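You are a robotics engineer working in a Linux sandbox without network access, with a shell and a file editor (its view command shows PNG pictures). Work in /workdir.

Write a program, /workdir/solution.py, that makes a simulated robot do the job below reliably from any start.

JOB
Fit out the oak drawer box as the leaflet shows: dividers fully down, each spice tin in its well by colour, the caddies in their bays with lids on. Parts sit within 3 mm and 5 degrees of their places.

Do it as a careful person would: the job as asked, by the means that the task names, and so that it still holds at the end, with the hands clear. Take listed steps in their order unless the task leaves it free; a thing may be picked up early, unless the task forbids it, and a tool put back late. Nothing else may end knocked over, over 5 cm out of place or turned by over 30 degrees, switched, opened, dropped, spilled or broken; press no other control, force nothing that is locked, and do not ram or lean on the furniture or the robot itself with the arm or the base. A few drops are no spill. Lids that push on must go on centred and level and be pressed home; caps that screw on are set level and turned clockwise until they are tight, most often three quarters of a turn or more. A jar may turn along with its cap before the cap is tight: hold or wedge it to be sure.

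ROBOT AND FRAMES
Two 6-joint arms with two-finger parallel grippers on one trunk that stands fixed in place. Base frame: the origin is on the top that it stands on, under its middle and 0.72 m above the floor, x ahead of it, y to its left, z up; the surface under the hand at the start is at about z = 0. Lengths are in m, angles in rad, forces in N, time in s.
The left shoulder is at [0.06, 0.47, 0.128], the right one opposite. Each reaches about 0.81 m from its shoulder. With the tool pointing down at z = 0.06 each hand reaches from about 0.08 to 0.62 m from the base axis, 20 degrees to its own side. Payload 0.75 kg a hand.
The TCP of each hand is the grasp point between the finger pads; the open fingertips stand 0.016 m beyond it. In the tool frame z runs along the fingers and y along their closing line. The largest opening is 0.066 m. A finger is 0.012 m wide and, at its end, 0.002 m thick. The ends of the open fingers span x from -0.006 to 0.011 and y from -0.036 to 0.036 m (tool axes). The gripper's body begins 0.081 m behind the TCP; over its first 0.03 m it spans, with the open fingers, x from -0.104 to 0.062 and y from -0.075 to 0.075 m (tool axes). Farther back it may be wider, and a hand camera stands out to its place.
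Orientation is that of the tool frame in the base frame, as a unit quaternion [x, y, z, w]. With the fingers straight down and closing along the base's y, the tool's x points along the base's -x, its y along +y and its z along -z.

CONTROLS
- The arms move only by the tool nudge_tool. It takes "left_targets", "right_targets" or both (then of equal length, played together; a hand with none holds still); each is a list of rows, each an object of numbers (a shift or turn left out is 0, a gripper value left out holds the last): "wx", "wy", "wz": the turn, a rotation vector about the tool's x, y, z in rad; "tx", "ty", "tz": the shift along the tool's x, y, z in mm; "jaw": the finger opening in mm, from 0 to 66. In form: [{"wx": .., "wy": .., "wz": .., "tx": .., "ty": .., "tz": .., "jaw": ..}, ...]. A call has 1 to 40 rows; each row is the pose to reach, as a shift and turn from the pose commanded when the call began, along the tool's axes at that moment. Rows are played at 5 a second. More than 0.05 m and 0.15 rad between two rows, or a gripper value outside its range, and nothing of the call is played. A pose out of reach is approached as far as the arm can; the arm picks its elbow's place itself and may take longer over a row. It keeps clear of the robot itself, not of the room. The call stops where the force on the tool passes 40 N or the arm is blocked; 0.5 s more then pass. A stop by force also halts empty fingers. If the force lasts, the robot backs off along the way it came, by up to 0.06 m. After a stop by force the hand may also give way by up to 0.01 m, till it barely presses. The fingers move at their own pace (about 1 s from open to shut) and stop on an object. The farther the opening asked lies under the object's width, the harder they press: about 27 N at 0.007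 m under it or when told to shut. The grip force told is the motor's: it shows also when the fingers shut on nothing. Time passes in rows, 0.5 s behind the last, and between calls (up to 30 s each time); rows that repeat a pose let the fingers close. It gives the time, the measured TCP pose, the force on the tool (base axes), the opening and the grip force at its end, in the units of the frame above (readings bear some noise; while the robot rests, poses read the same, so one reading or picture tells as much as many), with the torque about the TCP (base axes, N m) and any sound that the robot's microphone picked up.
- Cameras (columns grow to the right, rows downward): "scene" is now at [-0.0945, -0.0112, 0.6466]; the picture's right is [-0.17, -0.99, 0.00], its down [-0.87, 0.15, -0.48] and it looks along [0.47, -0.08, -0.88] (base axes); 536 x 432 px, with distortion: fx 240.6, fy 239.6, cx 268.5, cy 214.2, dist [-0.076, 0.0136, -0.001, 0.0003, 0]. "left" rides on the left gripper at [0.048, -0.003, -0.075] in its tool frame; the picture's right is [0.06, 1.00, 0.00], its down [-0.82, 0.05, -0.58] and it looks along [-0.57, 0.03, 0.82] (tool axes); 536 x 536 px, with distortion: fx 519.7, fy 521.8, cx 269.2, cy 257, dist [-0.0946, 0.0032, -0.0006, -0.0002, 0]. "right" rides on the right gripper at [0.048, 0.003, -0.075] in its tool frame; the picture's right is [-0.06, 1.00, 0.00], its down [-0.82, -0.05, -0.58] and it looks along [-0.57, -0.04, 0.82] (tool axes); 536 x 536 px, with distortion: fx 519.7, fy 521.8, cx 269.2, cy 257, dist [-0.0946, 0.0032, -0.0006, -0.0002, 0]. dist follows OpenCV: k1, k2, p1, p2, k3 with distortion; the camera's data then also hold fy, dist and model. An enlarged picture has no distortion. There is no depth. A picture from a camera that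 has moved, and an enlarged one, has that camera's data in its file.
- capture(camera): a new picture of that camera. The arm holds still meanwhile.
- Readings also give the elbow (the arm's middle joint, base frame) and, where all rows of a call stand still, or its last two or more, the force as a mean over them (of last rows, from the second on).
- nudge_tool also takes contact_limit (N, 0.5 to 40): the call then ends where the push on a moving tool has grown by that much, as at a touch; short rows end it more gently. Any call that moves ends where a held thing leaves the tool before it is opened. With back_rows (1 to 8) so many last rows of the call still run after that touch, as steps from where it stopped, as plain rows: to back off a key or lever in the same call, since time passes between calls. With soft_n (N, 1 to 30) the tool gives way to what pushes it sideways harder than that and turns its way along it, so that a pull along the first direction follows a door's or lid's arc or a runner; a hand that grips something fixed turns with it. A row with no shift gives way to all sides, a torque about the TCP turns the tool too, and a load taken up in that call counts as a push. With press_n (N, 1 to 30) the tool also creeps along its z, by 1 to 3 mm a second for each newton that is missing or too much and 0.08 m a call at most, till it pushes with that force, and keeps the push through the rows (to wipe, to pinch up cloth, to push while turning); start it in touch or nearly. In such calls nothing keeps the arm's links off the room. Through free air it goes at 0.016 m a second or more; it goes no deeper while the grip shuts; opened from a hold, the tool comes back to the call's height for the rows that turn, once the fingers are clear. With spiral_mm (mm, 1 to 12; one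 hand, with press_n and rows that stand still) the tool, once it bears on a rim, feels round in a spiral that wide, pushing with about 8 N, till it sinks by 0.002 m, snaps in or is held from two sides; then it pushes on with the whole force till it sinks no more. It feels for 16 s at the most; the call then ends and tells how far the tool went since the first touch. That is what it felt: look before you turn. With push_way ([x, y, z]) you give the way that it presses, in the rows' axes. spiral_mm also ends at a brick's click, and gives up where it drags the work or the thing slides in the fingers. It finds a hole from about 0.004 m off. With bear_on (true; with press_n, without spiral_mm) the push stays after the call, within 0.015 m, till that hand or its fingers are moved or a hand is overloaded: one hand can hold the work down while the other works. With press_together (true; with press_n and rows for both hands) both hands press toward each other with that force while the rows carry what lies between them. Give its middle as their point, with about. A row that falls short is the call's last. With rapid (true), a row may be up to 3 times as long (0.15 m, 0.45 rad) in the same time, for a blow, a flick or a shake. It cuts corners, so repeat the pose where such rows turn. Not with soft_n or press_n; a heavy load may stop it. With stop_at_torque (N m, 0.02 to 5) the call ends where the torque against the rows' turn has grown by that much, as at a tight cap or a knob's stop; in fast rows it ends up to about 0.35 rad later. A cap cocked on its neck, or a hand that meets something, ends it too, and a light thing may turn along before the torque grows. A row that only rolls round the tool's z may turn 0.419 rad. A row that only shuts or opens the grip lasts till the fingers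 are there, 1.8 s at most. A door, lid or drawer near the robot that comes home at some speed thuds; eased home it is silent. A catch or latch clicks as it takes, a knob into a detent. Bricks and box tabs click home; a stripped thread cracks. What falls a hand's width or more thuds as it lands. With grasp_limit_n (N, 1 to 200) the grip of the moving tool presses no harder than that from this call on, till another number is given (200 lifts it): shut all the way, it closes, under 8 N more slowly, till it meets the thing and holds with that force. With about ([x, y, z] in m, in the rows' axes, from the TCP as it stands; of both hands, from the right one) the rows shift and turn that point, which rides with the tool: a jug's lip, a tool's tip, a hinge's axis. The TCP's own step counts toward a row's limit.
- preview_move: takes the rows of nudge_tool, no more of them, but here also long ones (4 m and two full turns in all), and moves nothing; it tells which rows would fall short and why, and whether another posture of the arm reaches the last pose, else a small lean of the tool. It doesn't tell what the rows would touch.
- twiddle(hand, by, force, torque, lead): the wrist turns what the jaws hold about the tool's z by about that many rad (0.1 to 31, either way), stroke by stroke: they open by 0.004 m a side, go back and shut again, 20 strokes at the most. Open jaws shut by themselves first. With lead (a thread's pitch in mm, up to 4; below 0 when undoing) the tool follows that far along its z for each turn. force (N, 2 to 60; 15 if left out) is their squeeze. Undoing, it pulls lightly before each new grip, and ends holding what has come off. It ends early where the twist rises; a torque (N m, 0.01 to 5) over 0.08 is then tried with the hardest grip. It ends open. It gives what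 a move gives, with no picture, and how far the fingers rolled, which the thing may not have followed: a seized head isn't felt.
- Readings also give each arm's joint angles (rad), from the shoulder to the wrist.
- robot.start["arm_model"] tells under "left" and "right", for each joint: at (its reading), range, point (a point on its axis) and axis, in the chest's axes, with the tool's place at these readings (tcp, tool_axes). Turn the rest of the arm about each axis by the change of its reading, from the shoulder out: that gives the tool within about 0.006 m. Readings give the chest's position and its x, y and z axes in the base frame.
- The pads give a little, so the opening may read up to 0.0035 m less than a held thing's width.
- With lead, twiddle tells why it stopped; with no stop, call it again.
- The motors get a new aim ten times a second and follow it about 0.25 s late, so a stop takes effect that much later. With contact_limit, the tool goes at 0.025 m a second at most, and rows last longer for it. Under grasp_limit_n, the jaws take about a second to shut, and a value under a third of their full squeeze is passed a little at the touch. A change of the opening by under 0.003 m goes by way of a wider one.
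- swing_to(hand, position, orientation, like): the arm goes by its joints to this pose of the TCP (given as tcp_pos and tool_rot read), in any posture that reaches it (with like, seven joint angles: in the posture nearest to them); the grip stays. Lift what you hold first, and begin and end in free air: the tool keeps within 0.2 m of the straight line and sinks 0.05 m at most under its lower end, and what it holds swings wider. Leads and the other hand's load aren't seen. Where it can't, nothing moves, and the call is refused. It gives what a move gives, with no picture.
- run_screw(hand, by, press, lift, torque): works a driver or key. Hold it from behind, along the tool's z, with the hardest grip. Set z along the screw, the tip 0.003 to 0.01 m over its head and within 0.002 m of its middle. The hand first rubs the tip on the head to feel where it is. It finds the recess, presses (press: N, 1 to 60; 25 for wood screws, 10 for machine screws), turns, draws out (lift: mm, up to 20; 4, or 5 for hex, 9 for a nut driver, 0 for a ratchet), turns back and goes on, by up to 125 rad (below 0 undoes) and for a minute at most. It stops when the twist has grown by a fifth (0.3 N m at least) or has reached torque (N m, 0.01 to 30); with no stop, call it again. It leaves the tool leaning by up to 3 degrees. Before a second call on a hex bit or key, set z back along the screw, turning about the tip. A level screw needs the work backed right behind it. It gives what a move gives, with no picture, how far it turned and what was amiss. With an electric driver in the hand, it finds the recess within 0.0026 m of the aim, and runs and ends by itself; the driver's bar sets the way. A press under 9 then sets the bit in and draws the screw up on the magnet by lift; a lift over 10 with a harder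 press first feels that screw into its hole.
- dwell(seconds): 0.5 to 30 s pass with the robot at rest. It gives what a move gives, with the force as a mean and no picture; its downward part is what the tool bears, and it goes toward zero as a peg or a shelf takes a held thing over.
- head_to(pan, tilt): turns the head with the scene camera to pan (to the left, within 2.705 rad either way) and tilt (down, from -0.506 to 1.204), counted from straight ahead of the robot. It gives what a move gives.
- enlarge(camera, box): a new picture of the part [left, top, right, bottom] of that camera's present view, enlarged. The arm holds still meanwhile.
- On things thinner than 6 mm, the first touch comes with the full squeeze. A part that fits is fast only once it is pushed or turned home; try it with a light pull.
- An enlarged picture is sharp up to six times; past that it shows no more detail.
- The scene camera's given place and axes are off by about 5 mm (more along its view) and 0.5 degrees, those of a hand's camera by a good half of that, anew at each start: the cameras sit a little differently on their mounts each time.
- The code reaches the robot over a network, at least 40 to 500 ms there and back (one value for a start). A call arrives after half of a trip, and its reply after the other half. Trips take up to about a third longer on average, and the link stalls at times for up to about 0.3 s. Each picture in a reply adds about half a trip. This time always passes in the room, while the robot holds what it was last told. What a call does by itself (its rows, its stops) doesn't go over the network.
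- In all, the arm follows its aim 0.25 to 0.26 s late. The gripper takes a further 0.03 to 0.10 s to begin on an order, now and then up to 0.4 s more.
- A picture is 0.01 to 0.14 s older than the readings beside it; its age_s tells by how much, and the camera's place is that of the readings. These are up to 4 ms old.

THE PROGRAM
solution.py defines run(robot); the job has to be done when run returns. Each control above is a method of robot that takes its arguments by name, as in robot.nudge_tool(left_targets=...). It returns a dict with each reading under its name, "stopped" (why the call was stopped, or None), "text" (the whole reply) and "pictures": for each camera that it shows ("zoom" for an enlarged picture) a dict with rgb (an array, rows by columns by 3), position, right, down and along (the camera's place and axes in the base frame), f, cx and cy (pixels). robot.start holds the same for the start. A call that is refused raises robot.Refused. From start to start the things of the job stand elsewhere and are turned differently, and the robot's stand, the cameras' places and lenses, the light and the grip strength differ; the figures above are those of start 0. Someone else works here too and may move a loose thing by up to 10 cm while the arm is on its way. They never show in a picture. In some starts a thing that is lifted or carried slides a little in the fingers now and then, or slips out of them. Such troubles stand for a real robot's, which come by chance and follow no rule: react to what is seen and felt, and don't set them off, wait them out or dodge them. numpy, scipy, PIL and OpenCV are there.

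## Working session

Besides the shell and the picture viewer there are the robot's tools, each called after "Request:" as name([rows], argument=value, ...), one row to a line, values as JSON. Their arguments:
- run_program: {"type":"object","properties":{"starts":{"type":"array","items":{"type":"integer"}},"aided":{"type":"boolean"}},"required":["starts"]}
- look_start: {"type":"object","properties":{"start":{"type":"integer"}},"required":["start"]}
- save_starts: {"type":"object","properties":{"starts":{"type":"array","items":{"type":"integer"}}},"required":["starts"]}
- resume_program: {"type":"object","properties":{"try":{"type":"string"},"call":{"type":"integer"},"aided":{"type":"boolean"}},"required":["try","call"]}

Start 0 reads:
time_s: 0.0
left_tcp_pos: [0.3518, 0.0445, 0.2297]
left_tool_rot: [0.001, 1.0, 0.006, -0.004]
left_ft_force: [0.1, -0.5, 0.3]
left_torque: [0.05, 0.03, 0.02]
left_grip_width: 0.066
left_grip_force: 0.2
left_joint angles: [0.97, 0.712, 0.0, 0.473, 0.0, 1.972, 0.967]
left_elbow: [0.196, 0.2709, 0.316]
right_tcp_pos: [0.3148, -0.316, 0.345]
right_tool_rot: [-0.001, 1.0, -0.003, -0.003]
right_ft_force: [-0.3, -0.5, 0.3]
right_torque: [0.0, 0.05, -0.01]
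right_grip_width: 0.066
right_grip_force: 0.2
right_joint angles: [0.545, -0.127, 0.0, 1.316, -0.002, 1.962, 0.543]
right_elbow: [0.0779, -0.4589, 0.433]
chest position: [0.0, -0.0001, 0.128]
chest axes: [[1.0, 0.0, 0.0], [0.0, 1.0, 0.0], [0.0, 0.0, 1.0]]
head pan, tilt: [-0.169, 1.075]
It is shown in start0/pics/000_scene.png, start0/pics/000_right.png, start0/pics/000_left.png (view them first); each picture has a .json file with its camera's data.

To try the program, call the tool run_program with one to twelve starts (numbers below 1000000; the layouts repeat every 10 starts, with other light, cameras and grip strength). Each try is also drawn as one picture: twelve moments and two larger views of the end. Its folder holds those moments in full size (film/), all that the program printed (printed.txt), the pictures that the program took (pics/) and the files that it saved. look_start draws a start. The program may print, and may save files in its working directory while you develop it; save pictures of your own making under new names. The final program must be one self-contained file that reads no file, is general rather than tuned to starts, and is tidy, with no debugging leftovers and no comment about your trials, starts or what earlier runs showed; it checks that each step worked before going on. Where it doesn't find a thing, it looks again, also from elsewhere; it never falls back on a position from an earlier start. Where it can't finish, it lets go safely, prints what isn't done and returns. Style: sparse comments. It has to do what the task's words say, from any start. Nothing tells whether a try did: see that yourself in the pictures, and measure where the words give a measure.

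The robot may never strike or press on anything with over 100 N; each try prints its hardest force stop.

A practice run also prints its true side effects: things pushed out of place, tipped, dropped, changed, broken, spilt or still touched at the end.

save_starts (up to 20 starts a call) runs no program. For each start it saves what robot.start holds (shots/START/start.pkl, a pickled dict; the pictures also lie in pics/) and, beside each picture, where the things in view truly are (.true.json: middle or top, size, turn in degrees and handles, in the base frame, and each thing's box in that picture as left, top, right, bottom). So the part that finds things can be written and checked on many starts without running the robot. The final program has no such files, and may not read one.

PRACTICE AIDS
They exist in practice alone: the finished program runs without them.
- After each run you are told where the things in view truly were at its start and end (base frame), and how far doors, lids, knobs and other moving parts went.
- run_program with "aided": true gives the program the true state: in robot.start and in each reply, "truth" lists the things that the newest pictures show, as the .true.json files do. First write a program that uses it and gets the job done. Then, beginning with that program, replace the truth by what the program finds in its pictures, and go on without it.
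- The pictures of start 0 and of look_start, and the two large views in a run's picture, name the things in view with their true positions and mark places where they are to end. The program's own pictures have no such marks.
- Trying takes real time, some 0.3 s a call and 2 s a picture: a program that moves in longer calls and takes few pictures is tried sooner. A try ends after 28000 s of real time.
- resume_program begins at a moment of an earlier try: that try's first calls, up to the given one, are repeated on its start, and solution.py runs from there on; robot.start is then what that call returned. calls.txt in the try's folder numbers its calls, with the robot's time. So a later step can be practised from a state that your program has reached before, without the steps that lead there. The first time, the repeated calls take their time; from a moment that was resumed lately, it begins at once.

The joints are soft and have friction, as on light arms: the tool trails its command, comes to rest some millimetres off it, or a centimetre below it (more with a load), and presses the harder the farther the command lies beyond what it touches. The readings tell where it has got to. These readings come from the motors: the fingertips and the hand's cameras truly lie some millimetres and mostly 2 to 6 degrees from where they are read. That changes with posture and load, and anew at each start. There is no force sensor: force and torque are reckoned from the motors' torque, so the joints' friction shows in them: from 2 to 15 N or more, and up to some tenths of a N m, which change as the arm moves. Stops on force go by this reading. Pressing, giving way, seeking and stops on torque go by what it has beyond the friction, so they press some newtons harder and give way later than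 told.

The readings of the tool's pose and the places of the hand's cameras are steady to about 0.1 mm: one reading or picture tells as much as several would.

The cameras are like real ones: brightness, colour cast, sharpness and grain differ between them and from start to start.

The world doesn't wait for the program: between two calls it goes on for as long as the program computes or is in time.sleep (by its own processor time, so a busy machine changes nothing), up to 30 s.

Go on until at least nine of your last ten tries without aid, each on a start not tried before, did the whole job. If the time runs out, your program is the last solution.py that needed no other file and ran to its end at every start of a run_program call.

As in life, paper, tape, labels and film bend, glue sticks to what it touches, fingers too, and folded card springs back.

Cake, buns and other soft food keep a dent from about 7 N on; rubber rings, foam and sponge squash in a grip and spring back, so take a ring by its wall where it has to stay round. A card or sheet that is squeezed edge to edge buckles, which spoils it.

```bash
cd /workdir; ls -laR . | head -50; cat start0/pics/*.json; nproc; free -g; python3 -c "import cv2, numpy, scipy; print(cv2.__version__, numpy.__version__, scipy.__version__)"
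```

```text
.:
total 16
drwxr-xr-x  4 agent agent 4096 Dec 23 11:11 .
drwxr-xr-x 22 root  root  4096 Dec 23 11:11 ..
drwxr-xr-x  2 agent agent 4096 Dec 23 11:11 pics
drwxr-xr-x  3 agent agent 4096 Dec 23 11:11 start0

./pics:
total 8
drwxr-xr-x 2 agent agent 4096 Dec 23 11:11 .
drwxr-xr-x 4 agent agent 4096 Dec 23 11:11 ..

./start0:
total 12
drwxr-xr-x 3 agent agent 4096 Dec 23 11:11 .
drwxr-xr-x 4 agent agent 4096 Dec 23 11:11 ..
drwxr-xr-x 2 agent agent 4096 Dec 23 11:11 pics

./start0/pics:
total 1072
drwxr-xr-x 2 agent agent   4096 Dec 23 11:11 .
drwxr-xr-x 3 agent agent   4096 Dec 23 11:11 ..
-rw-r--r-- 1 agent agent    274 Jan  1  1970 000_left.json
-rw-r--r-- 1 agent agent 338136 Jan  1  1970 000_left.png
-rw-r--r-- 1 agent agent    280 Jan  1  1970 000_right.json
-rw-r--r-- 1 agent agent 373701 Jan  1  1970 000_right.png
-rw-r--r-- 1 agent agent    277 Jan  1  1970 000_scene.json
-rw-r--r-- 1 agent agent 356622 Jan  1  1970 000_scene.png
{"position": [0.3047, 0.041, 0.3042], "right": [-0.0574, 0.9982, 0.0127], "down": [0.8215, 0.04, 0.5688], "along": [0.5673, 0.043, -0.8223], "f": 519.7, "cx": 269.2, "cy": 257.0, "fy": 521.8, "dist": [-0.0946, 0.0032, -0.0006, -0.0002, 0], "model": "radial", "age_s": 0.016}{"position": [0.2679, -0.3123, 0.4203], "right": [0.0592, 0.9983, -0.0063], "down": [0.8207, -0.0452, 0.5695], "along": [0.5683, -0.0389, -0.822], "f": 519.7, "cx": 269.2, "cy": 257.0, "fy": 521.8, "dist": [-0.0946, 0.0032, -0.0006, -0.0002, 0], "model": "radial", "age_s": 0.048}{"position": [-0.0945, -0.0112, 0.6466], "right": [-0.169, -0.9856, 0.0], "down": [-0.8671, 0.1487, -0.4755], "along": [0.4687, -0.0804, -0.8797], "f": 240.6, "cx": 268.5, "cy": 214.2, "fy": 239.6, "dist": [-0.076, 0.0136, -0.001, 0.0003, 0], "model": "radial", "age_s": 0.019}2
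               total        used        free      shared  buff/cache   available
Mem:               3           0           3           0           0           3
Swap:              0           0           0
4.12.0 2.3.5 1.16.1
```

View /workdir/start0/pics/000_scene.png

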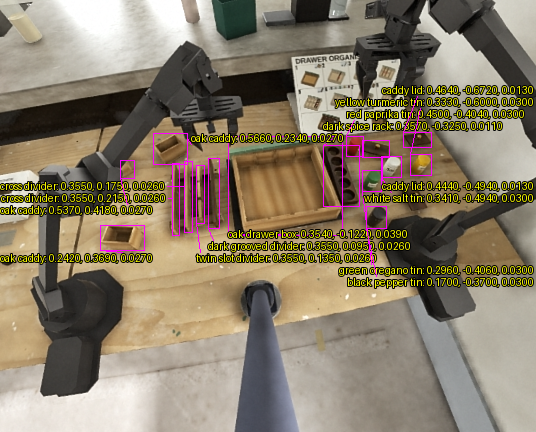

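View /workdir/start0/pics/000_right.png

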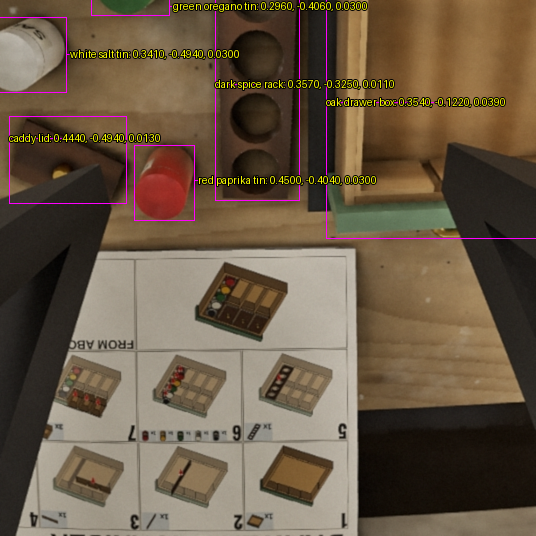

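View /workdir/start0/pics/000_left.png

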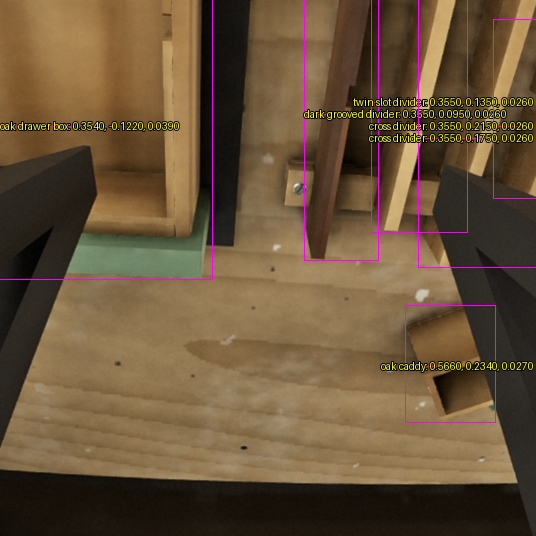

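Request:
save_starts(starts=[0,1,2,3,4,5,6,7,8,9,10,11,12,13,14,15,16,17,18,19])

```text
shots/0: start.pkl, pics/000_scene.true.json, pics/000_right.true.json, pics/000_left.true.json
shots/1: start.pkl, pics/000_scene.true.json, pics/000_right.true.json, pics/000_left.true.json
shots/2: start.pkl, pics/000_scene.true.json, pics/000_right.true.json, pics/000_left.true.json
shots/3: start.pkl, pics/000_scene.true.json, pics/000_right.true.json, pics/000_left.true.json
shots/4: start.pkl, pics/000_scene.true.json, pics/000_right.true.json, pics/000_left.true.json
shots/5: start.pkl, pics/000_scene.true.json, pics/000_right.true.json, pics/000_left.true.json
shots/6: start.pkl, pics/000_scene.true.json, pics/000_right.true.json, pics/000_left.true.json
shots/7: start.pkl, pics/000_scene.true.json, pics/000_right.true.json, pics/000_left.true.json
shots/8: start.pkl, pics/000_scene.true.json, pics/000_right.true.json, pics/000_left.true.json
shots/9: start.pkl, pics/000_scene.true.json, pics/000_right.true.json, pics/000_left.true.json
shots/10: start.pkl, pics/000_scene.true.json, pics/000_right.true.json, pics/000_left.true.json
shots/11: start.pkl, pics/000_scene.true.json, pics/000_right.true.json, pics/000_left.true.json
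shots/12: start.pkl, pics/000_scene.true.json, pics/000_right.true.json, pics/000_left.true.json
shots/13: start.pkl, pics/000_scene.true.json, pics/000_right.true.json, pics/000_left.true.json
shots/14: start.pkl, pics/000_scene.true.json, pics/000_right.true.json, pics/000_left.true.json
shots/15: start.pkl, pics/000_scene.true.json, pics/000_right.true.json, pics/000_left.true.json
shots/16: start.pkl, pics/000_scene.true.json, pics/000_right.true.json, pics/000_left.true.json
shots/17: start.pkl, pics/000_scene.true.json, pics/000_right.true.json, pics/000_left.true.json
shots/18: start.pkl, pics/000_scene.true.json, pics/000_right.true.json, pics/000_left.true.json
shots/19: start.pkl, pics/000_scene.true.json, pics/000_right.true.json, pics/000_left.true.json
```

Request:
look_start(start=1)

```text
time_s: 0.0
left_tcp_pos: [0.3958, 0.4704, 0.2048]
left_tool_rot: [0.0, 1.0, 0.0, -0.005]
left_ft_force: [0.7, 0.0, -0.4]
left_torque: [-0.02, 0.04, -0.03]
left_grip_width: 0.0661
left_grip_force: 0.0
left_joint angles: [0.0, -0.068, 0.0, 1.73, 0.0, 1.491, -0.002]
left_elbow: [0.099, 0.4701, 0.4309]
right_tcp_pos: [0.316, -0.2744, 0.3163]
right_tool_rot: [-0.002, 1.0, -0.003, -0.003]
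right_ft_force: [0.3, 0.6, -0.8]
right_torque: [0.02, -0.01, -0.03]
right_grip_width: 0.0661
right_grip_force: 0.1
right_joint angles: [0.653, -0.079, 0.0, 1.365, 0.0, 1.864, 0.649]
right_elbow: [0.089, -0.448, 0.432]
chest position: [-0.0001, 0.0001, 0.128]
chest axes: [[1.0, 0.0004, 0.0], [-0.0004, 1.0, 0.0], [0.0, 0.0, 1.0]]
head pan, tilt: [-0.11, 1.127]
pictures: runs/002_start1/pics/000_scene.png, runs/002_start1/pics/000_right.png, runs/002_start1/pics/000_left.png
```

```bash
cd /workdir; cat shots/0/pics/000_scene.true.json; echo; python3 -c "
import pickle
d=pickle.load(open('shots/0/start.pkl','rb'))
for k,v in d.items():
    if k!='pictures': print(k,':',v)
    else:
        for c,p in v.items(): print(c,{a:(b if a!='rgb' else b.shape) for a,b in p.items()})
"
```

```text
{"time_s": 0.0, "things": [{"name": "oak drawer box", "centre": [0.354, -0.122, 0.039], "size": [0.296, 0.31, 0.074], "yaw": -89.0, "tilt": 0, "foot_top_z": [0.002, 0.076], "handles": [[0.501, -0.12, 0.042]], "box": [228, 136, 342, 235]}, {"name": "dark grooved divider", "centre": [0.355, 0.095, 0.026], "size": [0.008, 0.243, 0.04], "yaw": -90.0, "tilt": 0, "foot_top_z": [0.006, 0.046], "box": [208, 158, 219, 228]}, {"name": "twin slot divider", "centre": [0.355, 0.135, 0.026], "size": [0.197, 0.008, 0.04], "yaw": 0.0, "tilt": 0, "foot_top_z": [0.006, 0.046], "box": [196, 165, 204, 223]}, {"name": "cross divider", "centre": [0.355, 0.215, 0.026], "size": [0.008, 0.243, 0.04], "yaw": -90.0, "tilt": 0, "foot_top_z": [0.006, 0.046], "box": [172, 163, 179, 235]}, {"name": "cross divider", "centre": [0.355, 0.175, 0.026], "size": [0.008, 0.243, 0.04], "yaw": -90.0, "tilt": 0, "foot_top_z": [0.006, 0.046], "box": [184, 161, 192, 232]}, {"name": "dark spice rack", "centre": [0.357, -0.325, 0.011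], "size": [0.056, 0.234, 0.022], "yaw": -93.0, "tilt": 0, "foot_top_z": [0.0, 0.022], "box": [323, 145, 359, 206]}, {"name": "red paprika tin", "centre": [0.45, -0.404, 0.03], "size": [0.04, 0.04, 0.06], "yaw": 2.0, "tilt": 0, "foot_top_z": [0.0, 0.06], "box": [346, 136, 363, 156]}, {"name": "yellow turmeric tin", "centre": [0.333, -0.6, 0.03], "size": [0.04, 0.04, 0.06], "yaw": -66.0, "tilt": 0, "foot_top_z": [0.0, 0.06], "box": [410, 154, 431, 175]}, {"name": "green oregano tin", "centre": [0.296, -0.406, 0.03], "size": [0.04, 0.04, 0.06], "yaw": -74.0, "tilt": 0, "foot_top_z": [0.0, 0.06], "box": [362, 170, 381, 191]}, {"name": "white salt tin", "centre": [0.341, -0.494, 0.03], "size": [0.04, 0.04, 0.06], "yaw": -102.0, "tilt": 0, "foot_top_z": [0.0, 0.06], "box": [381, 156, 401, 177]}, {"name": "black pepper tin", "centre": [0.17, -0.37, 0.03], "size": [0.04, 0.04, 0.06], "yaw": 48.0, "tilt": 0, "foot_top_z": [0.0, 0.06], "box": [366, 206, 386, 228]}, {"name": "oak caddy", "centre": [0.242, 0.369, 0.027], "size": [0.056, 0.088, 0.054], "yaw": -13.0, "tilt": 0, "foot_top_z": [0.0, 0.054], "box": [100, 225, 144, 250]}, {"name": "caddy lid", "centre": [0.444, -0.494, 0.013], "size": [0.056, 0.088, 0.026], "yaw": -30.0, "tilt": 0, "foot_top_z": [0.0, 0.026], "box": [362, 140, 389, 157]}, {"name": "oak caddy", "centre": [0.566, 0.234, 0.027], "size": [0.056, 0.088, 0.054], "yaw": 29.0, "tilt": 0, "foot_top_z": [0.0, 0.054], "box": [153, 133, 187, 164]}, {"name": "caddy lid", "centre": [0.464, -0.672, 0.013], "size": [0.056, 0.088, 0.026], "yaw": -179.0, "tilt": 0, "foot_top_z": [0.0, 0.026], "box": [403, 132, 431, 147]}, {"name": "oak caddy", "centre": [0.537, 0.418, 0.027], "size": [0.056, 0.088, 0.054], "yaw": 115.0, "tilt": 0, "foot_top_z": [0.0, 0.054], "box": [120,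 160, 134, 178]}]}
stopped : None
text : time_s: 0.0
left_tcp_pos: [0.3518, 0.0445, 0.2297]
left_tool_rot: [0.001, 1.0, 0.006, -0.004]
left_ft_force: [0.1, -0.5, 0.3]
left_torque: [0.05, 0.03, 0.02]
left_grip_width: 0.066
left_grip_force: 0.2
left_joint angles: [0.97, 0.712, 0.0, 0.473, 0.0, 1.972, 0.967]
left_elbow: [0.196, 0.2709, 0.316]
right_tcp_pos: [0.3148, -0.316, 0.345]
right_tool_rot: [-0.001, 1.0, -0.003, -0.003]
right_ft_force: [-0.3, -0.5, 0.3]
right_torque: [0.0, 0.05, -0.01]
right_grip_width: 0.066
right_grip_force: 0.2
right_joint angles: [0.545, -0.127, 0.0, 1.316, -0.002, 1.962, 0.543]
right_elbow: [0.0779, -0.4589, 0.433]
chest position: [0.0, -0.0001, 0.128]
chest axes: [[1.0, 0.0, 0.0], [0.0, 1.0, 0.0], [0.0, 0.0, 1.0]]
head pan, tilt: [-0.169, 1.075]
time_s : 0.0
left_tcp_pos : [0.3518, 0.0445, 0.2297]
left_tool_rot : [0.001, 1.0, 0.006, -0.004]
left_ft_force : [0.1, -0.5, 0.3]
left_torque : [0.05, 0.03, 0.02]
left_grip_width : 0.066
left_grip_force : 0.2
left_joint angles : [0.97, 0.712, 0.0, 0.473, 0.0, 1.972, 0.967]
left_elbow : [0.196, 0.2709, 0.316]
right_tcp_pos : [0.3148, -0.316, 0.345]
right_tool_rot : [-0.001, 1.0, -0.003, -0.003]
right_ft_force : [-0.3, -0.5, 0.3]
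right_torque : [0.0, 0.05, -0.01]
right_grip_width : 0.066
right_grip_force : 0.2
right_joint angles : [0.545, -0.127, 0.0, 1.316, -0.002, 1.962, 0.543]
right_elbow : [0.0779, -0.4589, 0.433]
chest position : [0.0, -0.0001, 0.128]
chest axes : [[1.0, 0.0, 0.0], [0.0, 1.0, 0.0], [0.0, 0.0, 1.0]]
head pan, tilt : [-0.169, 1.075]
scene {'position': array([-0.0945, -0.0112,  0.6466]), 'right': array([-0.169 , -0.9856,  0.    ]), 'down': array([-0.8671,  0.1487, -0.4755]), 'along': array([ 0.4687, -0.0804, -0.8797]), 'f': 240.6, 'cx': 268.5, 'cy': 214.2, 'fy': 239.6, 'dist': array([-0.076 ,  0.0136, -0.001 ,  0.0003,  0.    ]), 'model': 'radial', 'age_s': 0.019, 'rgb': (432, 536, 3)}
right {'position': array([ 0.2679, -0.3123,  0.4203]), 'right': array([ 0.0592,  0.9983, -0.0063]), 'down': array([ 0.8207, -0.0452,  0.5695]), 'along': array([ 0.5683, -0.0389, -0.822 ]), 'f': 519.7, 'cx': 269.2, 'cy': 257.0, 'fy': 521.8, 'dist': array([-0.0946,  0.0032, -0.0006, -0.0002,  0.    ]), 'model': 'radial', 'age_s': 0.048, 'rgb': (536, 536, 3)}
left {'position': array([0.3047, 0.041 , 0.3042]), 'right': array([-0.0574,  0.9982,  0.0127]), 'down': array([0.8215, 0.04  , 0.5688]), 'along': array([ 0.5673,  0.043 , -0.8223]), 'f': 519.7, 'cx': 269.2, 'cy': 257.0, 'fy': 521.8, 'dist': array([-0.0946,  0.0032, -0.0006, -0.0002,  0.    ]), 'model': 'radial', 'age_s': 0.016, 'rgb': (536, 536, 3)}
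arm_model : {'left': {'at': [0.96953, 0.71122, 0.0, 0.47351, 0.00052, 1.97205, 0.96726], 'range': [[-3.05433, 3.05433], [-1.81514, 1.22173], [0.0, 0.0], [0.03491, 3.10669], [-3.05433, 3.05433], [-1.8326, 2.19911], [-3.05433, 3.05433]], 'point': [[0.06, 0.47, -0.048], [0.06, 0.47, 0.0], [0.06, 0.47, 0.0], [0.1963, 0.2713, 0.1884], [0.3011, 0.1185, 0.2637], [0.3535, 0.0421, 0.3014], [0.3526, 0.0434, 0.1966]], 'axis': [[0.0, 0.0, -1.0], [0.8246, 0.5657, 0.0], [0.0, 0.0, 0.0], [0.8246, 0.5657, 0.0], [-0.524, 0.764, -0.3765], [0.8247, 0.5655, -0.0004], [0.009, -0.0123, 0.9999]], 'slides': [False, False, False, False, False, False, False], 'tcp': [0.3518, 0.0446, 0.1016], 'tool_axes': [[-1.0, 0.0016, 0.0082], [0.0017, 0.9999, 0.0123], [-0.0082, 0.0123, -0.9999]]}, 'right': {'at': [0.54472, -0.12706, 0.0, 1.31633, -0.00105, 1.96175, 0.54262], 'range': [[-3.05433, 3.05433], [-1.81514, 1.22173], [0.0, 0.0], [0.03491, 3.10669], [-3.05433, 3.05433], [-1.8326, 2.19911], [-3.05433, 3.05433]], 'point': [[0.06, -0.47, -0.048], [0.06, -0.47, 0.0], [0.06, -0.47, 0.0], [0.078, -0.4591, 0.3052], [0.2368, -0.3629, 0.3796], [0.3161, -0.3148, 0.4168], [0.3154, -0.3154, 0.3121]], 'axis': [[0.0, 0.0, 1.0], [-0.5182, 0.8552, 0.0], [0.0, 0.0, 0.0], [-0.5182, 0.8552, 0.0], [0.7938, 0.481, 0.3723], [-0.5179, 0.8554, -0.001], [-0.0075, -0.0057, -1.0]], 'slides': [False, False, False, False, False, False, False], 'tcp': [0.3147, -0.3159, 0.2171], 'tool_axes': [[-1.0, -0.001, 0.0068], [-0.0011, 1.0, -0.0057], [-0.0068, -0.0057, -1.0]]}}
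```

```bash
cd /workdir; mkdir -p tmp; python3 -c "
from PIL import Image
for k in range(3):
    W=Image.new('RGB',(536*2*3//2,330*2*3//2))
    for i in range(4):
        im=Image.open(f'shots/{k*4+i}/pics/000_scene.png').crop((0,0,536,330)).resize((804,495),Image.LANCZOS)
        W.paste(im,((i%2)*804,(i//2)*495))
    W.save(f'tmp/sc{k}.png')
"
```

```text
(no output)
```

View /workdir/tmp/sc0.png

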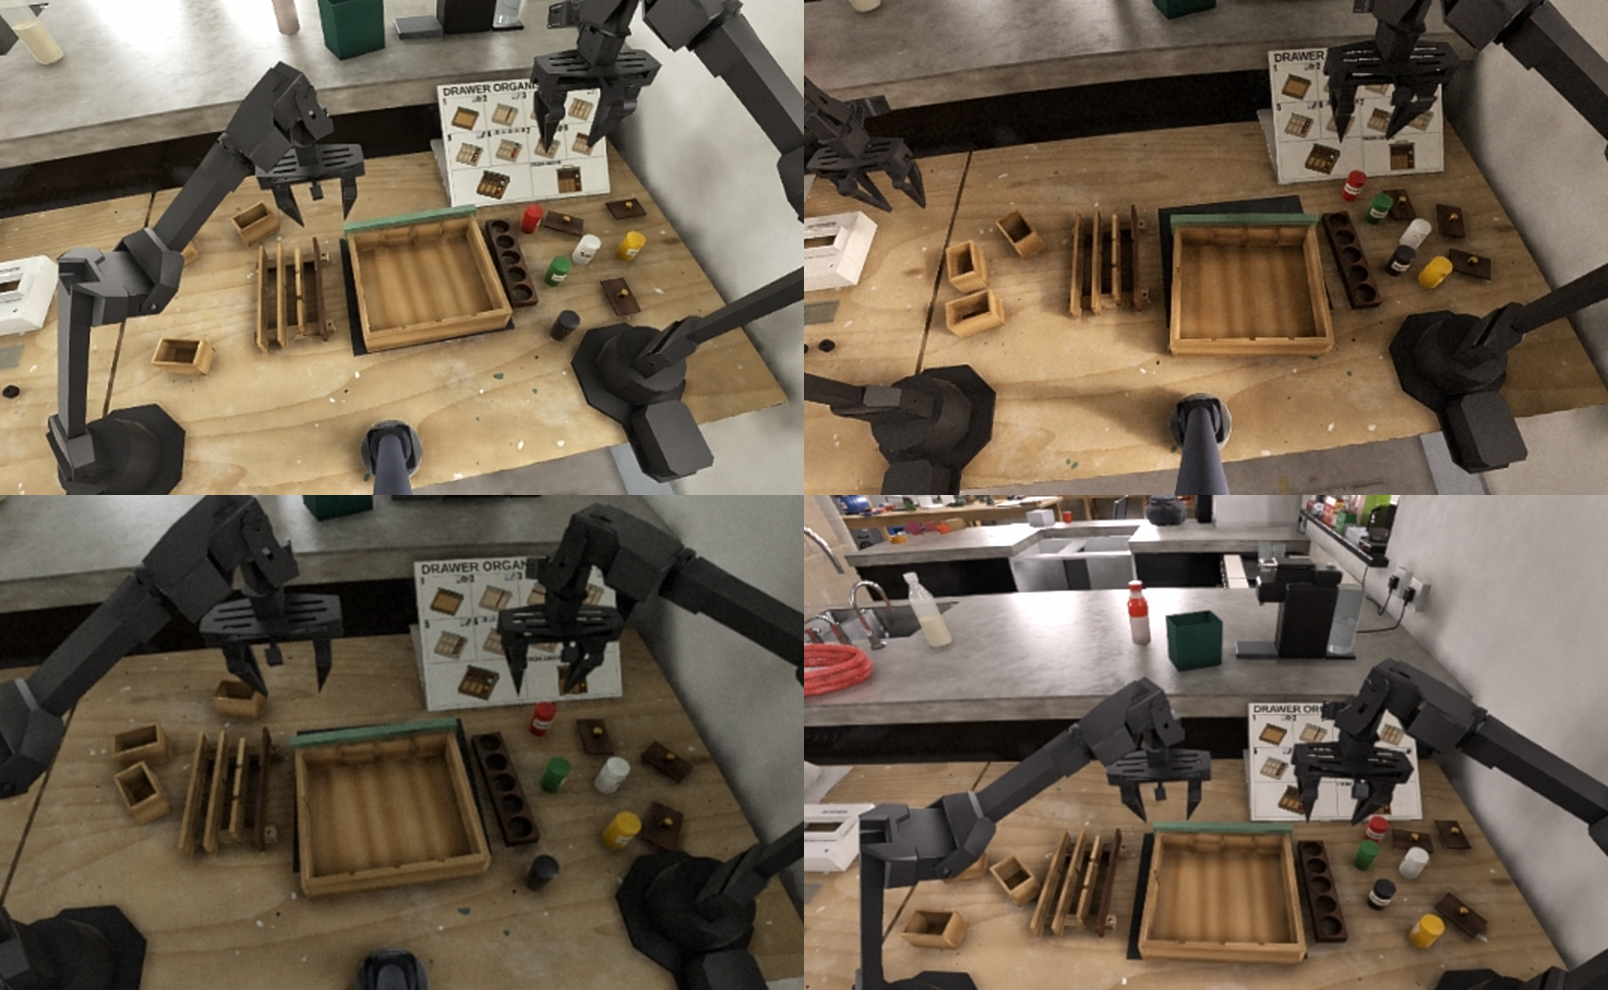

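View /workdir/tmp/sc1.png

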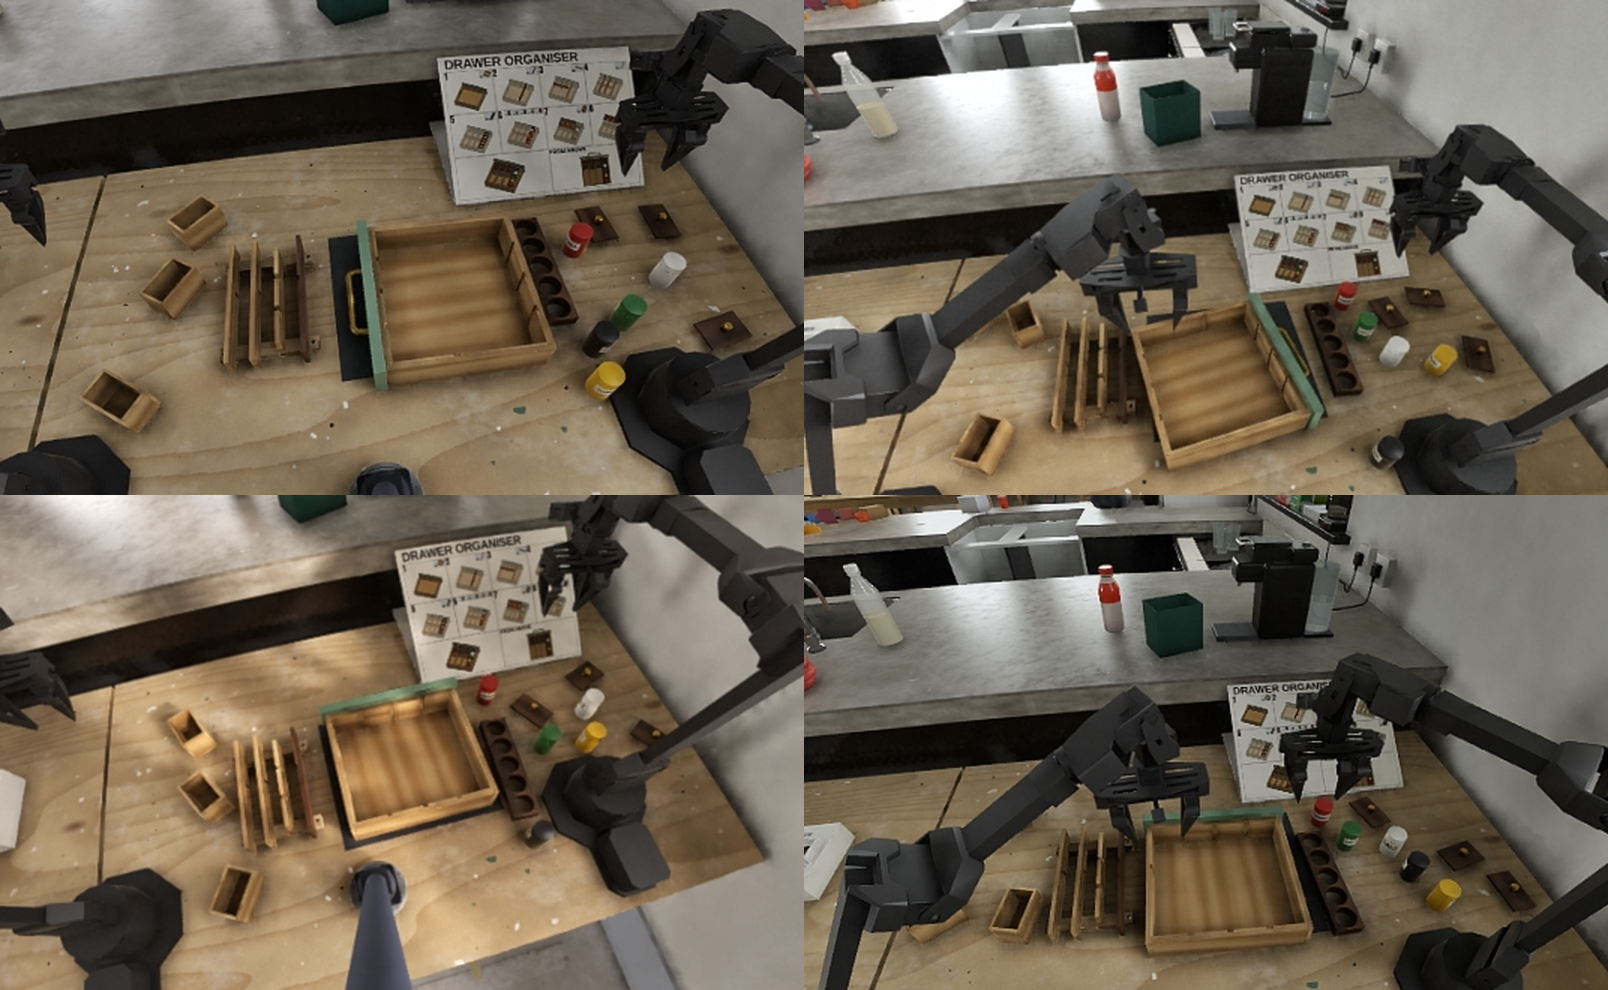

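View /workdir/tmp/sc2.png

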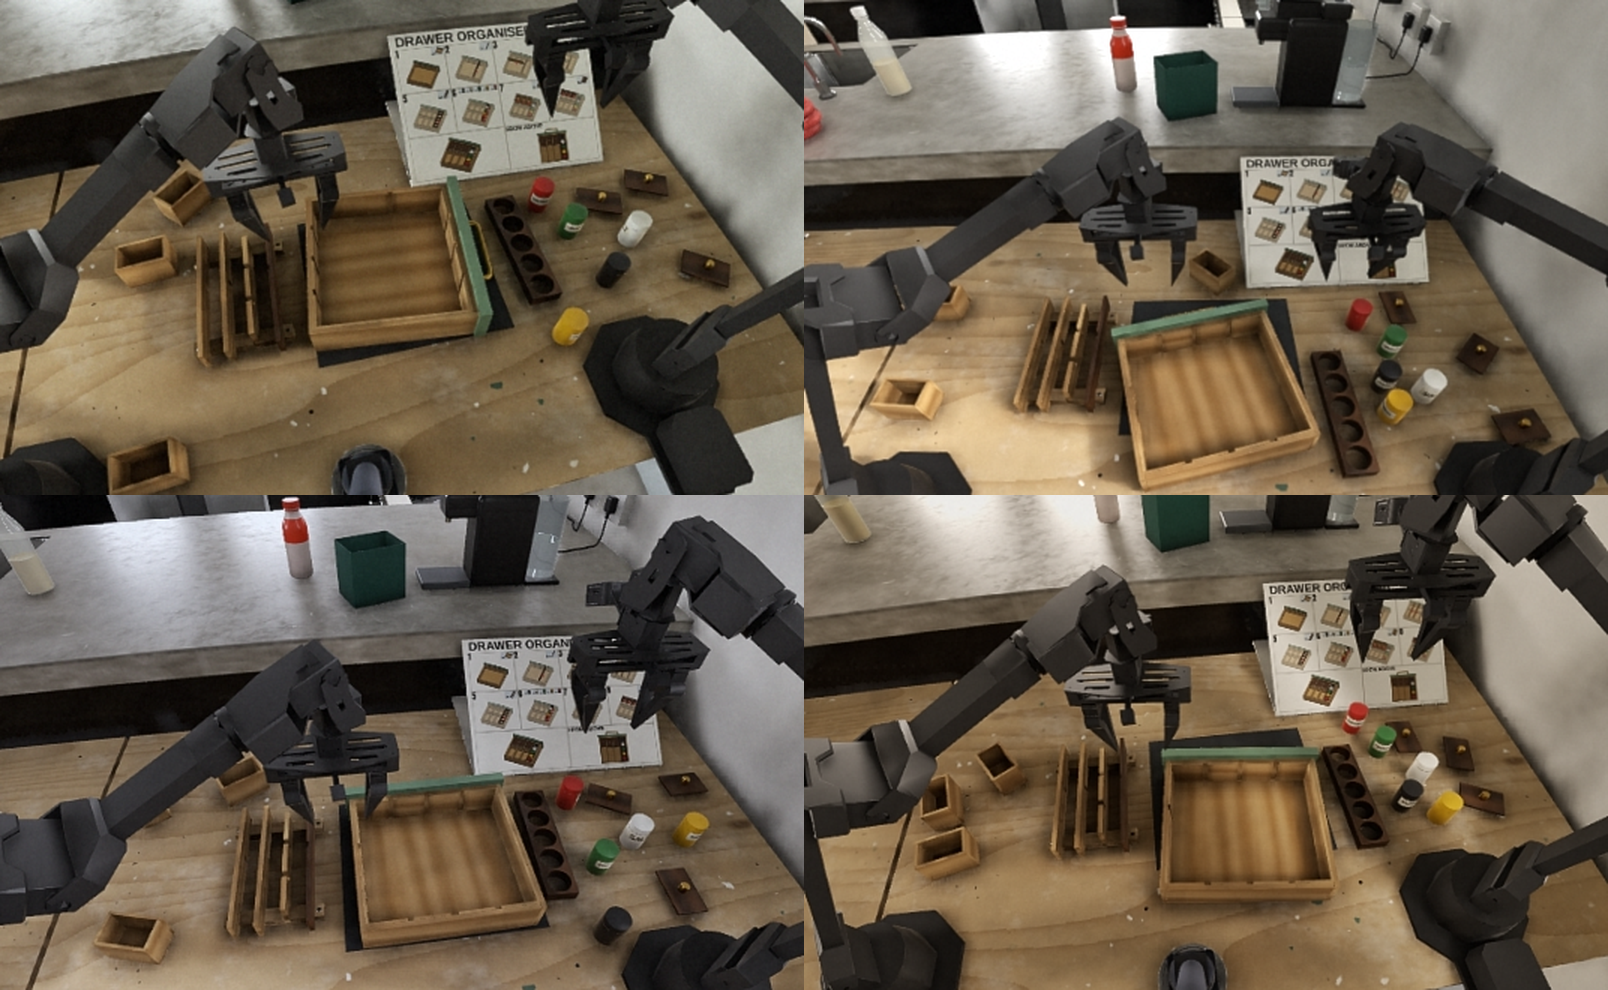

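```bash
cd /workdir; python3 -c "
import json,pickle
for s in list(range(11)):
    seen={}
    for c in ['scene','left','right']:
        for t in json.load(open(f'shots/{s}/pics/000_{c}.true.json'))['things']:
            seen[(t['name'],tuple(t['centre']))]=t
    d=pickle.load(open(f'shots/{s}/start.pkl','rb'))
    print('---',s,d['left_tcp_pos'],d['right_tcp_pos'],d['head pan, tilt'],d['chest position'],d['pictures']['scene']['f'],d['pictures']['left']['f'])
    for k in sorted(seen): t=seen[k]; print('  ',t['name'],t['centre'],t['size'] if s<3 else '',t['yaw'])
"
```

```text
--- 0 [0.3518, 0.0445, 0.2297] [0.3148, -0.316, 0.345] [-0.169, 1.075] [0.0, -0.0001, 0.128] 240.6 519.7
   black pepper tin [0.17, -0.37, 0.03] [0.04, 0.04, 0.06] 48.0
   caddy lid [0.444, -0.494, 0.013] [0.056, 0.088, 0.026] -30.0
   caddy lid [0.464, -0.672, 0.013] [0.056, 0.088, 0.026] -179.0
   cross divider [0.355, 0.175, 0.026] [0.008, 0.243, 0.04] -90.0
   cross divider [0.355, 0.215, 0.026] [0.008, 0.243, 0.04] -90.0
   dark grooved divider [0.355, 0.095, 0.026] [0.008, 0.243, 0.04] -90.0
   dark spice rack [0.357, -0.325, 0.011] [0.056, 0.234, 0.022] -93.0
   green oregano tin [0.296, -0.406, 0.03] [0.04, 0.04, 0.06] -74.0
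   oak caddy [0.242, 0.369, 0.027] [0.056, 0.088, 0.054] -13.0
   oak caddy [0.537, 0.418, 0.027] [0.056, 0.088, 0.054] 115.0
   oak caddy [0.566, 0.234, 0.027] [0.056, 0.088, 0.054] 29.0
   oak drawer box [0.354, -0.122, 0.039] [0.296, 0.31, 0.074] -89.0
   red paprika tin [0.45, -0.404, 0.03] [0.04, 0.04, 0.06] 2.0
   twin slot divider [0.355, 0.135, 0.026] [0.197, 0.008, 0.04] 0.0
   white salt tin [0.341, -0.494, 0.03] [0.04, 0.04, 0.06] -102.0
   yellow turmeric tin [0.333, -0.6, 0.03] [0.04, 0.04, 0.06] -66.0
--- 1 [0.3958, 0.4704, 0.2048] [0.316, -0.2744, 0.3163] [-0.11, 1.127] [-0.0001, 0.0001, 0.128] 245.8 519.7
   black pepper tin [0.274, -0.438, 0.03] [0.04, 0.04, 0.06] -89.0
   caddy lid [0.381, -0.612, 0.013] [0.056, 0.088, 0.026] -108.0
   caddy lid [0.441, -0.51, 0.013] [0.056, 0.088, 0.026] -92.0
   cross divider [0.355, 0.175, 0.026] [0.008, 0.243, 0.04] -90.0
   cross divider [0.355, 0.215, 0.026] [0.008, 0.243, 0.04] -90.0
   dark grooved divider [0.355, 0.095, 0.026] [0.008, 0.243, 0.04] -90.0
   dark spice rack [0.306, -0.348, 0.011] [0.056, 0.234, 0.022] -89.0
   green oregano tin [0.412, -0.439, 0.03] [0.04, 0.04, 0.06] -97.0
   oak caddy [0.258, 0.414, 0.027] [0.056, 0.088, 0.054] 14.0
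   oak caddy [0.375, 0.451, 0.027] [0.056, 0.088, 0.054] -73.0
   oak caddy [0.445, 0.344, 0.027] [0.056, 0.088, 0.054] 125.0
   oak drawer box [0.271, -0.119, 0.039] [0.296, 0.31, 0.074] -96.0
   red paprika tin [0.486, -0.405, 0.03] [0.04, 0.04, 0.06] -108.0
   twin slot divider [0.355, 0.135, 0.026] [0.197, 0.008, 0.04] 0.0
   white salt tin [0.335, -0.496, 0.03] [0.04, 0.04, 0.06] -2.0
   yellow turmeric tin [0.238, -0.501, 0.03] [0.04, 0.04, 0.06] 2.0
--- 2 [0.3406, 0.0995, 0.2698] [0.3427, -0.2399, 0.2335] [-0.101, 1.04] [-0.0, -0.0001, 0.128] 287.2 519.7
   black pepper tin [0.141, -0.246, 0.03] [0.04, 0.04, 0.06] 84.0
   caddy lid [0.35, -0.563, 0.013] [0.056, 0.088, 0.026] -54.0
   caddy lid [0.424, -0.44, 0.013] [0.056, 0.088, 0.026] -94.0
   cross divider [0.355, 0.275, 0.026] [0.008, 0.243, 0.04] -90.0
   cross divider [0.355, 0.315, 0.026] [0.008, 0.243, 0.04] -90.0
   dark grooved divider [0.355, 0.195, 0.026] [0.008, 0.243, 0.04] -90.0
   dark spice rack [0.323, -0.23, 0.011] [0.056, 0.234, 0.022] -86.0
   green oregano tin [0.323, -0.321, 0.03] [0.04, 0.04, 0.06] 0.0
   oak caddy [0.361, 0.409, 0.027] [0.056, 0.088, 0.054] -59.0
   oak caddy [0.468, 0.433, 0.027] [0.056, 0.088, 0.054] -167.0
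   oak caddy [0.573, 0.256, 0.027] [0.056, 0.088, 0.054] 166.0
   oak drawer box [0.306, -0.014, 0.039] [0.296, 0.31, 0.074] -87.0
   red paprika tin [0.457, -0.334, 0.03] [0.04, 0.04, 0.06] -89.0
   twin slot divider [0.355, 0.235, 0.026] [0.197, 0.008, 0.04] 0.0
   white salt tin [0.313, -0.425, 0.03] [0.04, 0.04, 0.06] -40.0
   yellow turmeric tin [0.201, -0.401, 0.03] [0.04, 0.04, 0.06] -61.0
--- 3 [0.3485, 0.0646, 0.2301] [0.3018, -0.1872, 0.2771] [0.009, 0.806] [-0.0, -0.0, 0.128] 252.3 519.7
   black pepper tin [0.309, -0.345, 0.03]  -121.0
   caddy lid [0.466, -0.478, 0.013]  168.0
   caddy lid [0.484, -0.584, 0.013]  87.0
   cross divider [0.355, 0.275, 0.026]  -90.0
   cross divider [0.355, 0.315, 0.026]  -90.0
   dark grooved divider [0.355, 0.195, 0.026]  -90.0
   dark spice rack [0.342, -0.234, 0.011]  -90.0
   green oregano tin [0.407, -0.343, 0.03]  69.0
   oak caddy [0.235, 0.513, 0.027]  178.0
   oak caddy [0.349, 0.391, 0.027]  137.0
   oak caddy [0.393, 0.53, 0.027]  -166.0
   oak drawer box [0.342, -0.032, 0.039]  -92.0
   red paprika tin [0.477, -0.386, 0.03]  -110.0
   twin slot divider [0.355, 0.235, 0.026]  0.0
   white salt tin [0.385, -0.441, 0.03]  127.0
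   yellow turmeric tin [0.228, -0.407, 0.03]  118.0
--- 4 [0.3958, 0.4696, 0.2044] [0.3956, -0.47, 0.2049] [-0.166, 1.037] [0.0001, 0.0001, 0.1279] 290.1 519.7
   black pepper tin [0.187, -0.376, 0.03]  -43.0
   caddy lid [0.438, -0.621, 0.013]  -91.0
   caddy lid [0.448, -0.486, 0.013]  -86.0
   cross divider [0.355, 0.175, 0.026]  -90.0
   cross divider [0.355, 0.215, 0.026]  -90.0
   dark grooved divider [0.355, 0.095, 0.026]  -90.0
   dark spice rack [0.355, -0.335, 0.011]  -90.0
   green oregano tin [0.228, -0.444, 0.03]  81.0
   oak caddy [0.203, 0.381, 0.027]  146.0
   oak caddy [0.406, 0.321, 0.027]  55.0
   oak caddy [0.56, 0.291, 0.027]  -136.0
   oak drawer box [0.314, -0.133, 0.039]  -1.0
   red paprika tin [0.394, -0.416, 0.03]  -173.0
   twin slot divider [0.355, 0.135, 0.026]  0.0
   white salt tin [0.302, -0.556, 0.03]  68.0
   yellow turmeric tin [0.117, -0.355, 0.03]  -90.0
--- 5 [0.2893, 0.0207, 0.2311] [0.396, -0.4697, 0.2297] [-0.148, 0.876] [0.0, -0.0001, 0.1281] 251.3 519.7
   black pepper tin [0.102, -0.349, 0.03]  144.0
   caddy lid [0.424, -0.513, 0.013]  -82.0
   caddy lid [0.458, -0.629, 0.013]  165.0
   cross divider [0.355, 0.175, 0.026]  -90.0
   cross divider [0.355, 0.215, 0.026]  -90.0
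   dark grooved divider [0.355, 0.095, 0.026]  -90.0
   dark spice rack [0.35, -0.344, 0.011]  -93.0
   green oregano tin [0.374, -0.424, 0.03]  -86.0
   oak caddy [0.219, 0.342, 0.027]  70.0
   oak caddy [0.491, 0.308, 0.027]  -68.0
   oak caddy [0.53, 0.43, 0.027]  40.0
   oak drawer box [0.302, -0.105, 0.039]  -170.0
   red paprika tin [0.468, -0.417, 0.03]  -93.0
   twin slot divider [0.355, 0.135, 0.026]  0.0
   white salt tin [0.301, -0.459, 0.03]  88.0
   yellow turmeric tin [0.266, -0.548, 0.03]  158.0
--- 6 [0.3959, 0.4699, 0.2045] [0.3955, -0.4705, 0.2041] [-0.262, 1.201] [0.0, 0.0001, 0.1281] 228.3 519.7
   black pepper tin [0.018, -0.315, 0.03]  109.0
   caddy lid [0.305, -0.436, 0.013]  -59.0
   caddy lid [0.37, -0.608, 0.013]  -158.0
   cross divider [0.255, 0.175, 0.026]  -90.0
   cross divider [0.255, 0.215, 0.026]  -90.0
   dark grooved divider [0.255, 0.095, 0.026]  -90.0
   dark spice rack [0.18, -0.324, 0.011]  -94.0
   green oregano tin [0.21, -0.42, 0.03]  9.0
   oak caddy [0.059, 0.246, 0.027]  -118.0
   oak caddy [0.27, 0.29, 0.027]  119.0
   oak caddy [0.44, 0.315, 0.027]  -66.0
   oak drawer box [0.265, -0.12, 0.039]  -90.0
   red paprika tin [0.368, -0.344, 0.03]  -88.0
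   twin slot divider [0.255, 0.135, 0.026]  0.0
   white salt tin [0.273, -0.557, 0.03]  149.0
   yellow turmeric tin [0.191, -0.516, 0.03]  123.0
--- 7 [0.2904, 0.0081, 0.2296] [0.335, -0.2511, 0.233] [-0.127, 0.838] [-0.0001, 0.0002, 0.1278] 256.4 519.7
   black pepper tin [0.289, -0.492, 0.03]  109.0
   caddy lid [0.216, -0.687, 0.013]  -87.0
   caddy lid [0.316, -0.63, 0.013]  -168.0
   caddy lid [0.467, -0.48, 0.013]  -74.0
   cross divider [0.355, 0.175, 0.026]  -90.0
   cross divider [0.355, 0.215, 0.026]  -90.0
   dark grooved divider [0.355, 0.095, 0.026]  -90.0
   dark spice rack [0.299, -0.311, 0.012]  -88.0
   green oregano tin [0.386, -0.387, 0.03]  -72.0
   oak caddy [0.288, 0.284, 0.027]  -103.0
   oak caddy [0.309, 0.445, 0.027]  31.0
   oak drawer box [0.337, -0.098, 0.039]  -92.0
   red paprika tin [0.46, -0.352, 0.03]  -119.0
   twin slot divider [0.355, 0.135, 0.026]  0.0
   white salt tin [0.358, -0.478, 0.03]  -145.0
   yellow turmeric tin [0.217, -0.517, 0.03]  -23.0
--- 8 [0.2901, 0.0178, 0.2303] [0.3318, -0.3409, 0.3215] [-0.237, 1.075] [0.0001, 0.0, 0.128] 295.9 519.7
   black pepper tin [0.249, -0.481, 0.03]  9.0
   caddy lid [0.424, -0.549, 0.013]  158.0
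   caddy lid [0.452, -0.672, 0.013]  155.0
   cross divider [0.355, 0.175, 0.026]  -90.0
   cross divider [0.355, 0.215, 0.026]  -90.0
   dark grooved divider [0.355, 0.095, 0.026]  -90.0
   dark spice rack [0.347, -0.35, 0.011]  -88.0
   green oregano tin [0.368, -0.456, 0.03]  -85.0
   oak caddy [0.085, 0.297, 0.027]  6.0
   oak caddy [0.455, 0.315, 0.027]  5.0
   oak caddy [0.597, 0.25, 0.027]  44.0
   oak drawer box [0.35, -0.123, 0.039]  174.0
   red paprika tin [0.443, -0.422, 0.03]  -104.0
   twin slot divider [0.355, 0.135, 0.026]  0.0
   white salt tin [0.327, -0.565, 0.03]  139.0
   yellow turmeric tin [0.162, -0.36, 0.03]  -43.0
--- 9 [0.3463, 0.0765, 0.2311] [0.3513, -0.2265, 0.2327] [-0.021, 0.892] [-0.0002, -0.0, 0.128] 267.5 519.7
   black pepper tin [0.281, -0.329, 0.03]  -92.0
   caddy lid [0.343, -0.547, 0.013]  -137.0
   caddy lid [0.466, -0.419, 0.013]  -89.0
   cross divider [0.355, 0.275, 0.026]  -90.0
   cross divider [0.355, 0.315, 0.026]  -90.0
   dark grooved divider [0.355, 0.195, 0.026]  -90.0
   dark spice rack [0.231, -0.243, 0.011]  -87.0
   green oregano tin [0.359, -0.364, 0.03]  -95.0
   oak caddy [0.251, 0.523, 0.027]  177.0
   oak caddy [0.479, 0.551, 0.027]  1.0
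   oak caddy [0.558, -0.025, 0.027]  -46.0
   oak drawer box [0.282, -0.008, 0.039]  -77.0
   red paprika tin [0.427, -0.317, 0.03]  14.0
   twin slot divider [0.355, 0.235, 0.026]  0.0
   white salt tin [0.259, -0.402, 0.03]  -87.0
   yellow turmeric tin [0.221, -0.328, 0.03]  180.0
--- 10 [0.2895, 0.0231, 0.2302] [0.3202, -0.3217, 0.323] [-0.126, 0.89] [0.0001, 0.0001, 0.1281] 293.8 519.7
   black pepper tin [0.17, -0.37, 0.03]  48.0
   caddy lid [0.444, -0.494, 0.013]  -30.0
   caddy lid [0.464, -0.672, 0.013]  -179.0
   cross divider [0.355, 0.175, 0.026]  -90.0
   cross divider [0.355, 0.215, 0.026]  -90.0
   dark grooved divider [0.355, 0.095, 0.026]  -90.0
   dark spice rack [0.357, -0.325, 0.011]  -93.0
   green oregano tin [0.296, -0.406, 0.03]  -74.0
   oak caddy [0.242, 0.369, 0.027]  -13.0
   oak caddy [0.537, 0.418, 0.027]  115.0
   oak caddy [0.566, 0.234, 0.027]  29.0
   oak drawer box [0.354, -0.122, 0.039]  -89.0
   red paprika tin [0.45, -0.404, 0.03]  2.0
   twin slot divider [0.355, 0.135, 0.026]  0.0
   white salt tin [0.341, -0.494, 0.03]  -102.0
   yellow turmeric tin [0.333, -0.6, 0.03]  -66.0
```

```bash
cd /workdir; cat > solution.py <<'EOF'
import numpy as np, pickle, time
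def run(robot):
    s=robot.start
    def proj(p,P):
        d=np.array(P)-p['position']; x=d@p['right']/(d@p['along']); y=d@p['down']/(d@p['along'])
        r2=x*x+y*y; k=1+p['dist'][0]*r2+p['dist'][1]*r2*r2
        return p['cx']+p['f']*x*k, p['cy']+p['fy']*y*k
    r=robot.swing_to(hand='right',position=[0.2,-0.6,0.25],orientation=[0,1,0,0])
    print(r['text'])
    r=robot.head_to(pan=-0.45,tilt=0.6)
    print(r['text'], r.keys(), list(r['pictures']))
    r=robot.capture(camera='scene'); print(r['text'], r.keys())
    p=r['pictures']['scene']
    def enl(P,h):
        u,v=proj(p,P)
        r=robot.enlarge(camera='scene',box=[int(u-h),int(v-h),int(u+h),int(v+h)])
        z=r['pictures']['zoom']; print(r['text']); print({k:(v if k!='rgb' else v.shape) for k,v in z.items()})
    enl([0.6,-0.42,0.13],65)
    for dy in (0.09,-0.09):
        for dz in (0.05,0.19):
            enl([0.6,-0.42+dy,dz],35)
    r=robot.head_to(pan=0,tilt=1.0)
    p=robot.capture(camera='scene')['pictures']['scene']
    enl([0.314,-0.133,0.04],75)
    enl([0.355,0.155,0.03],55)
    enl([0.35,-0.45,0.03],75)
    enl([0.406,0.321,0.03],30)
EOF
```

```text
(no output)
```

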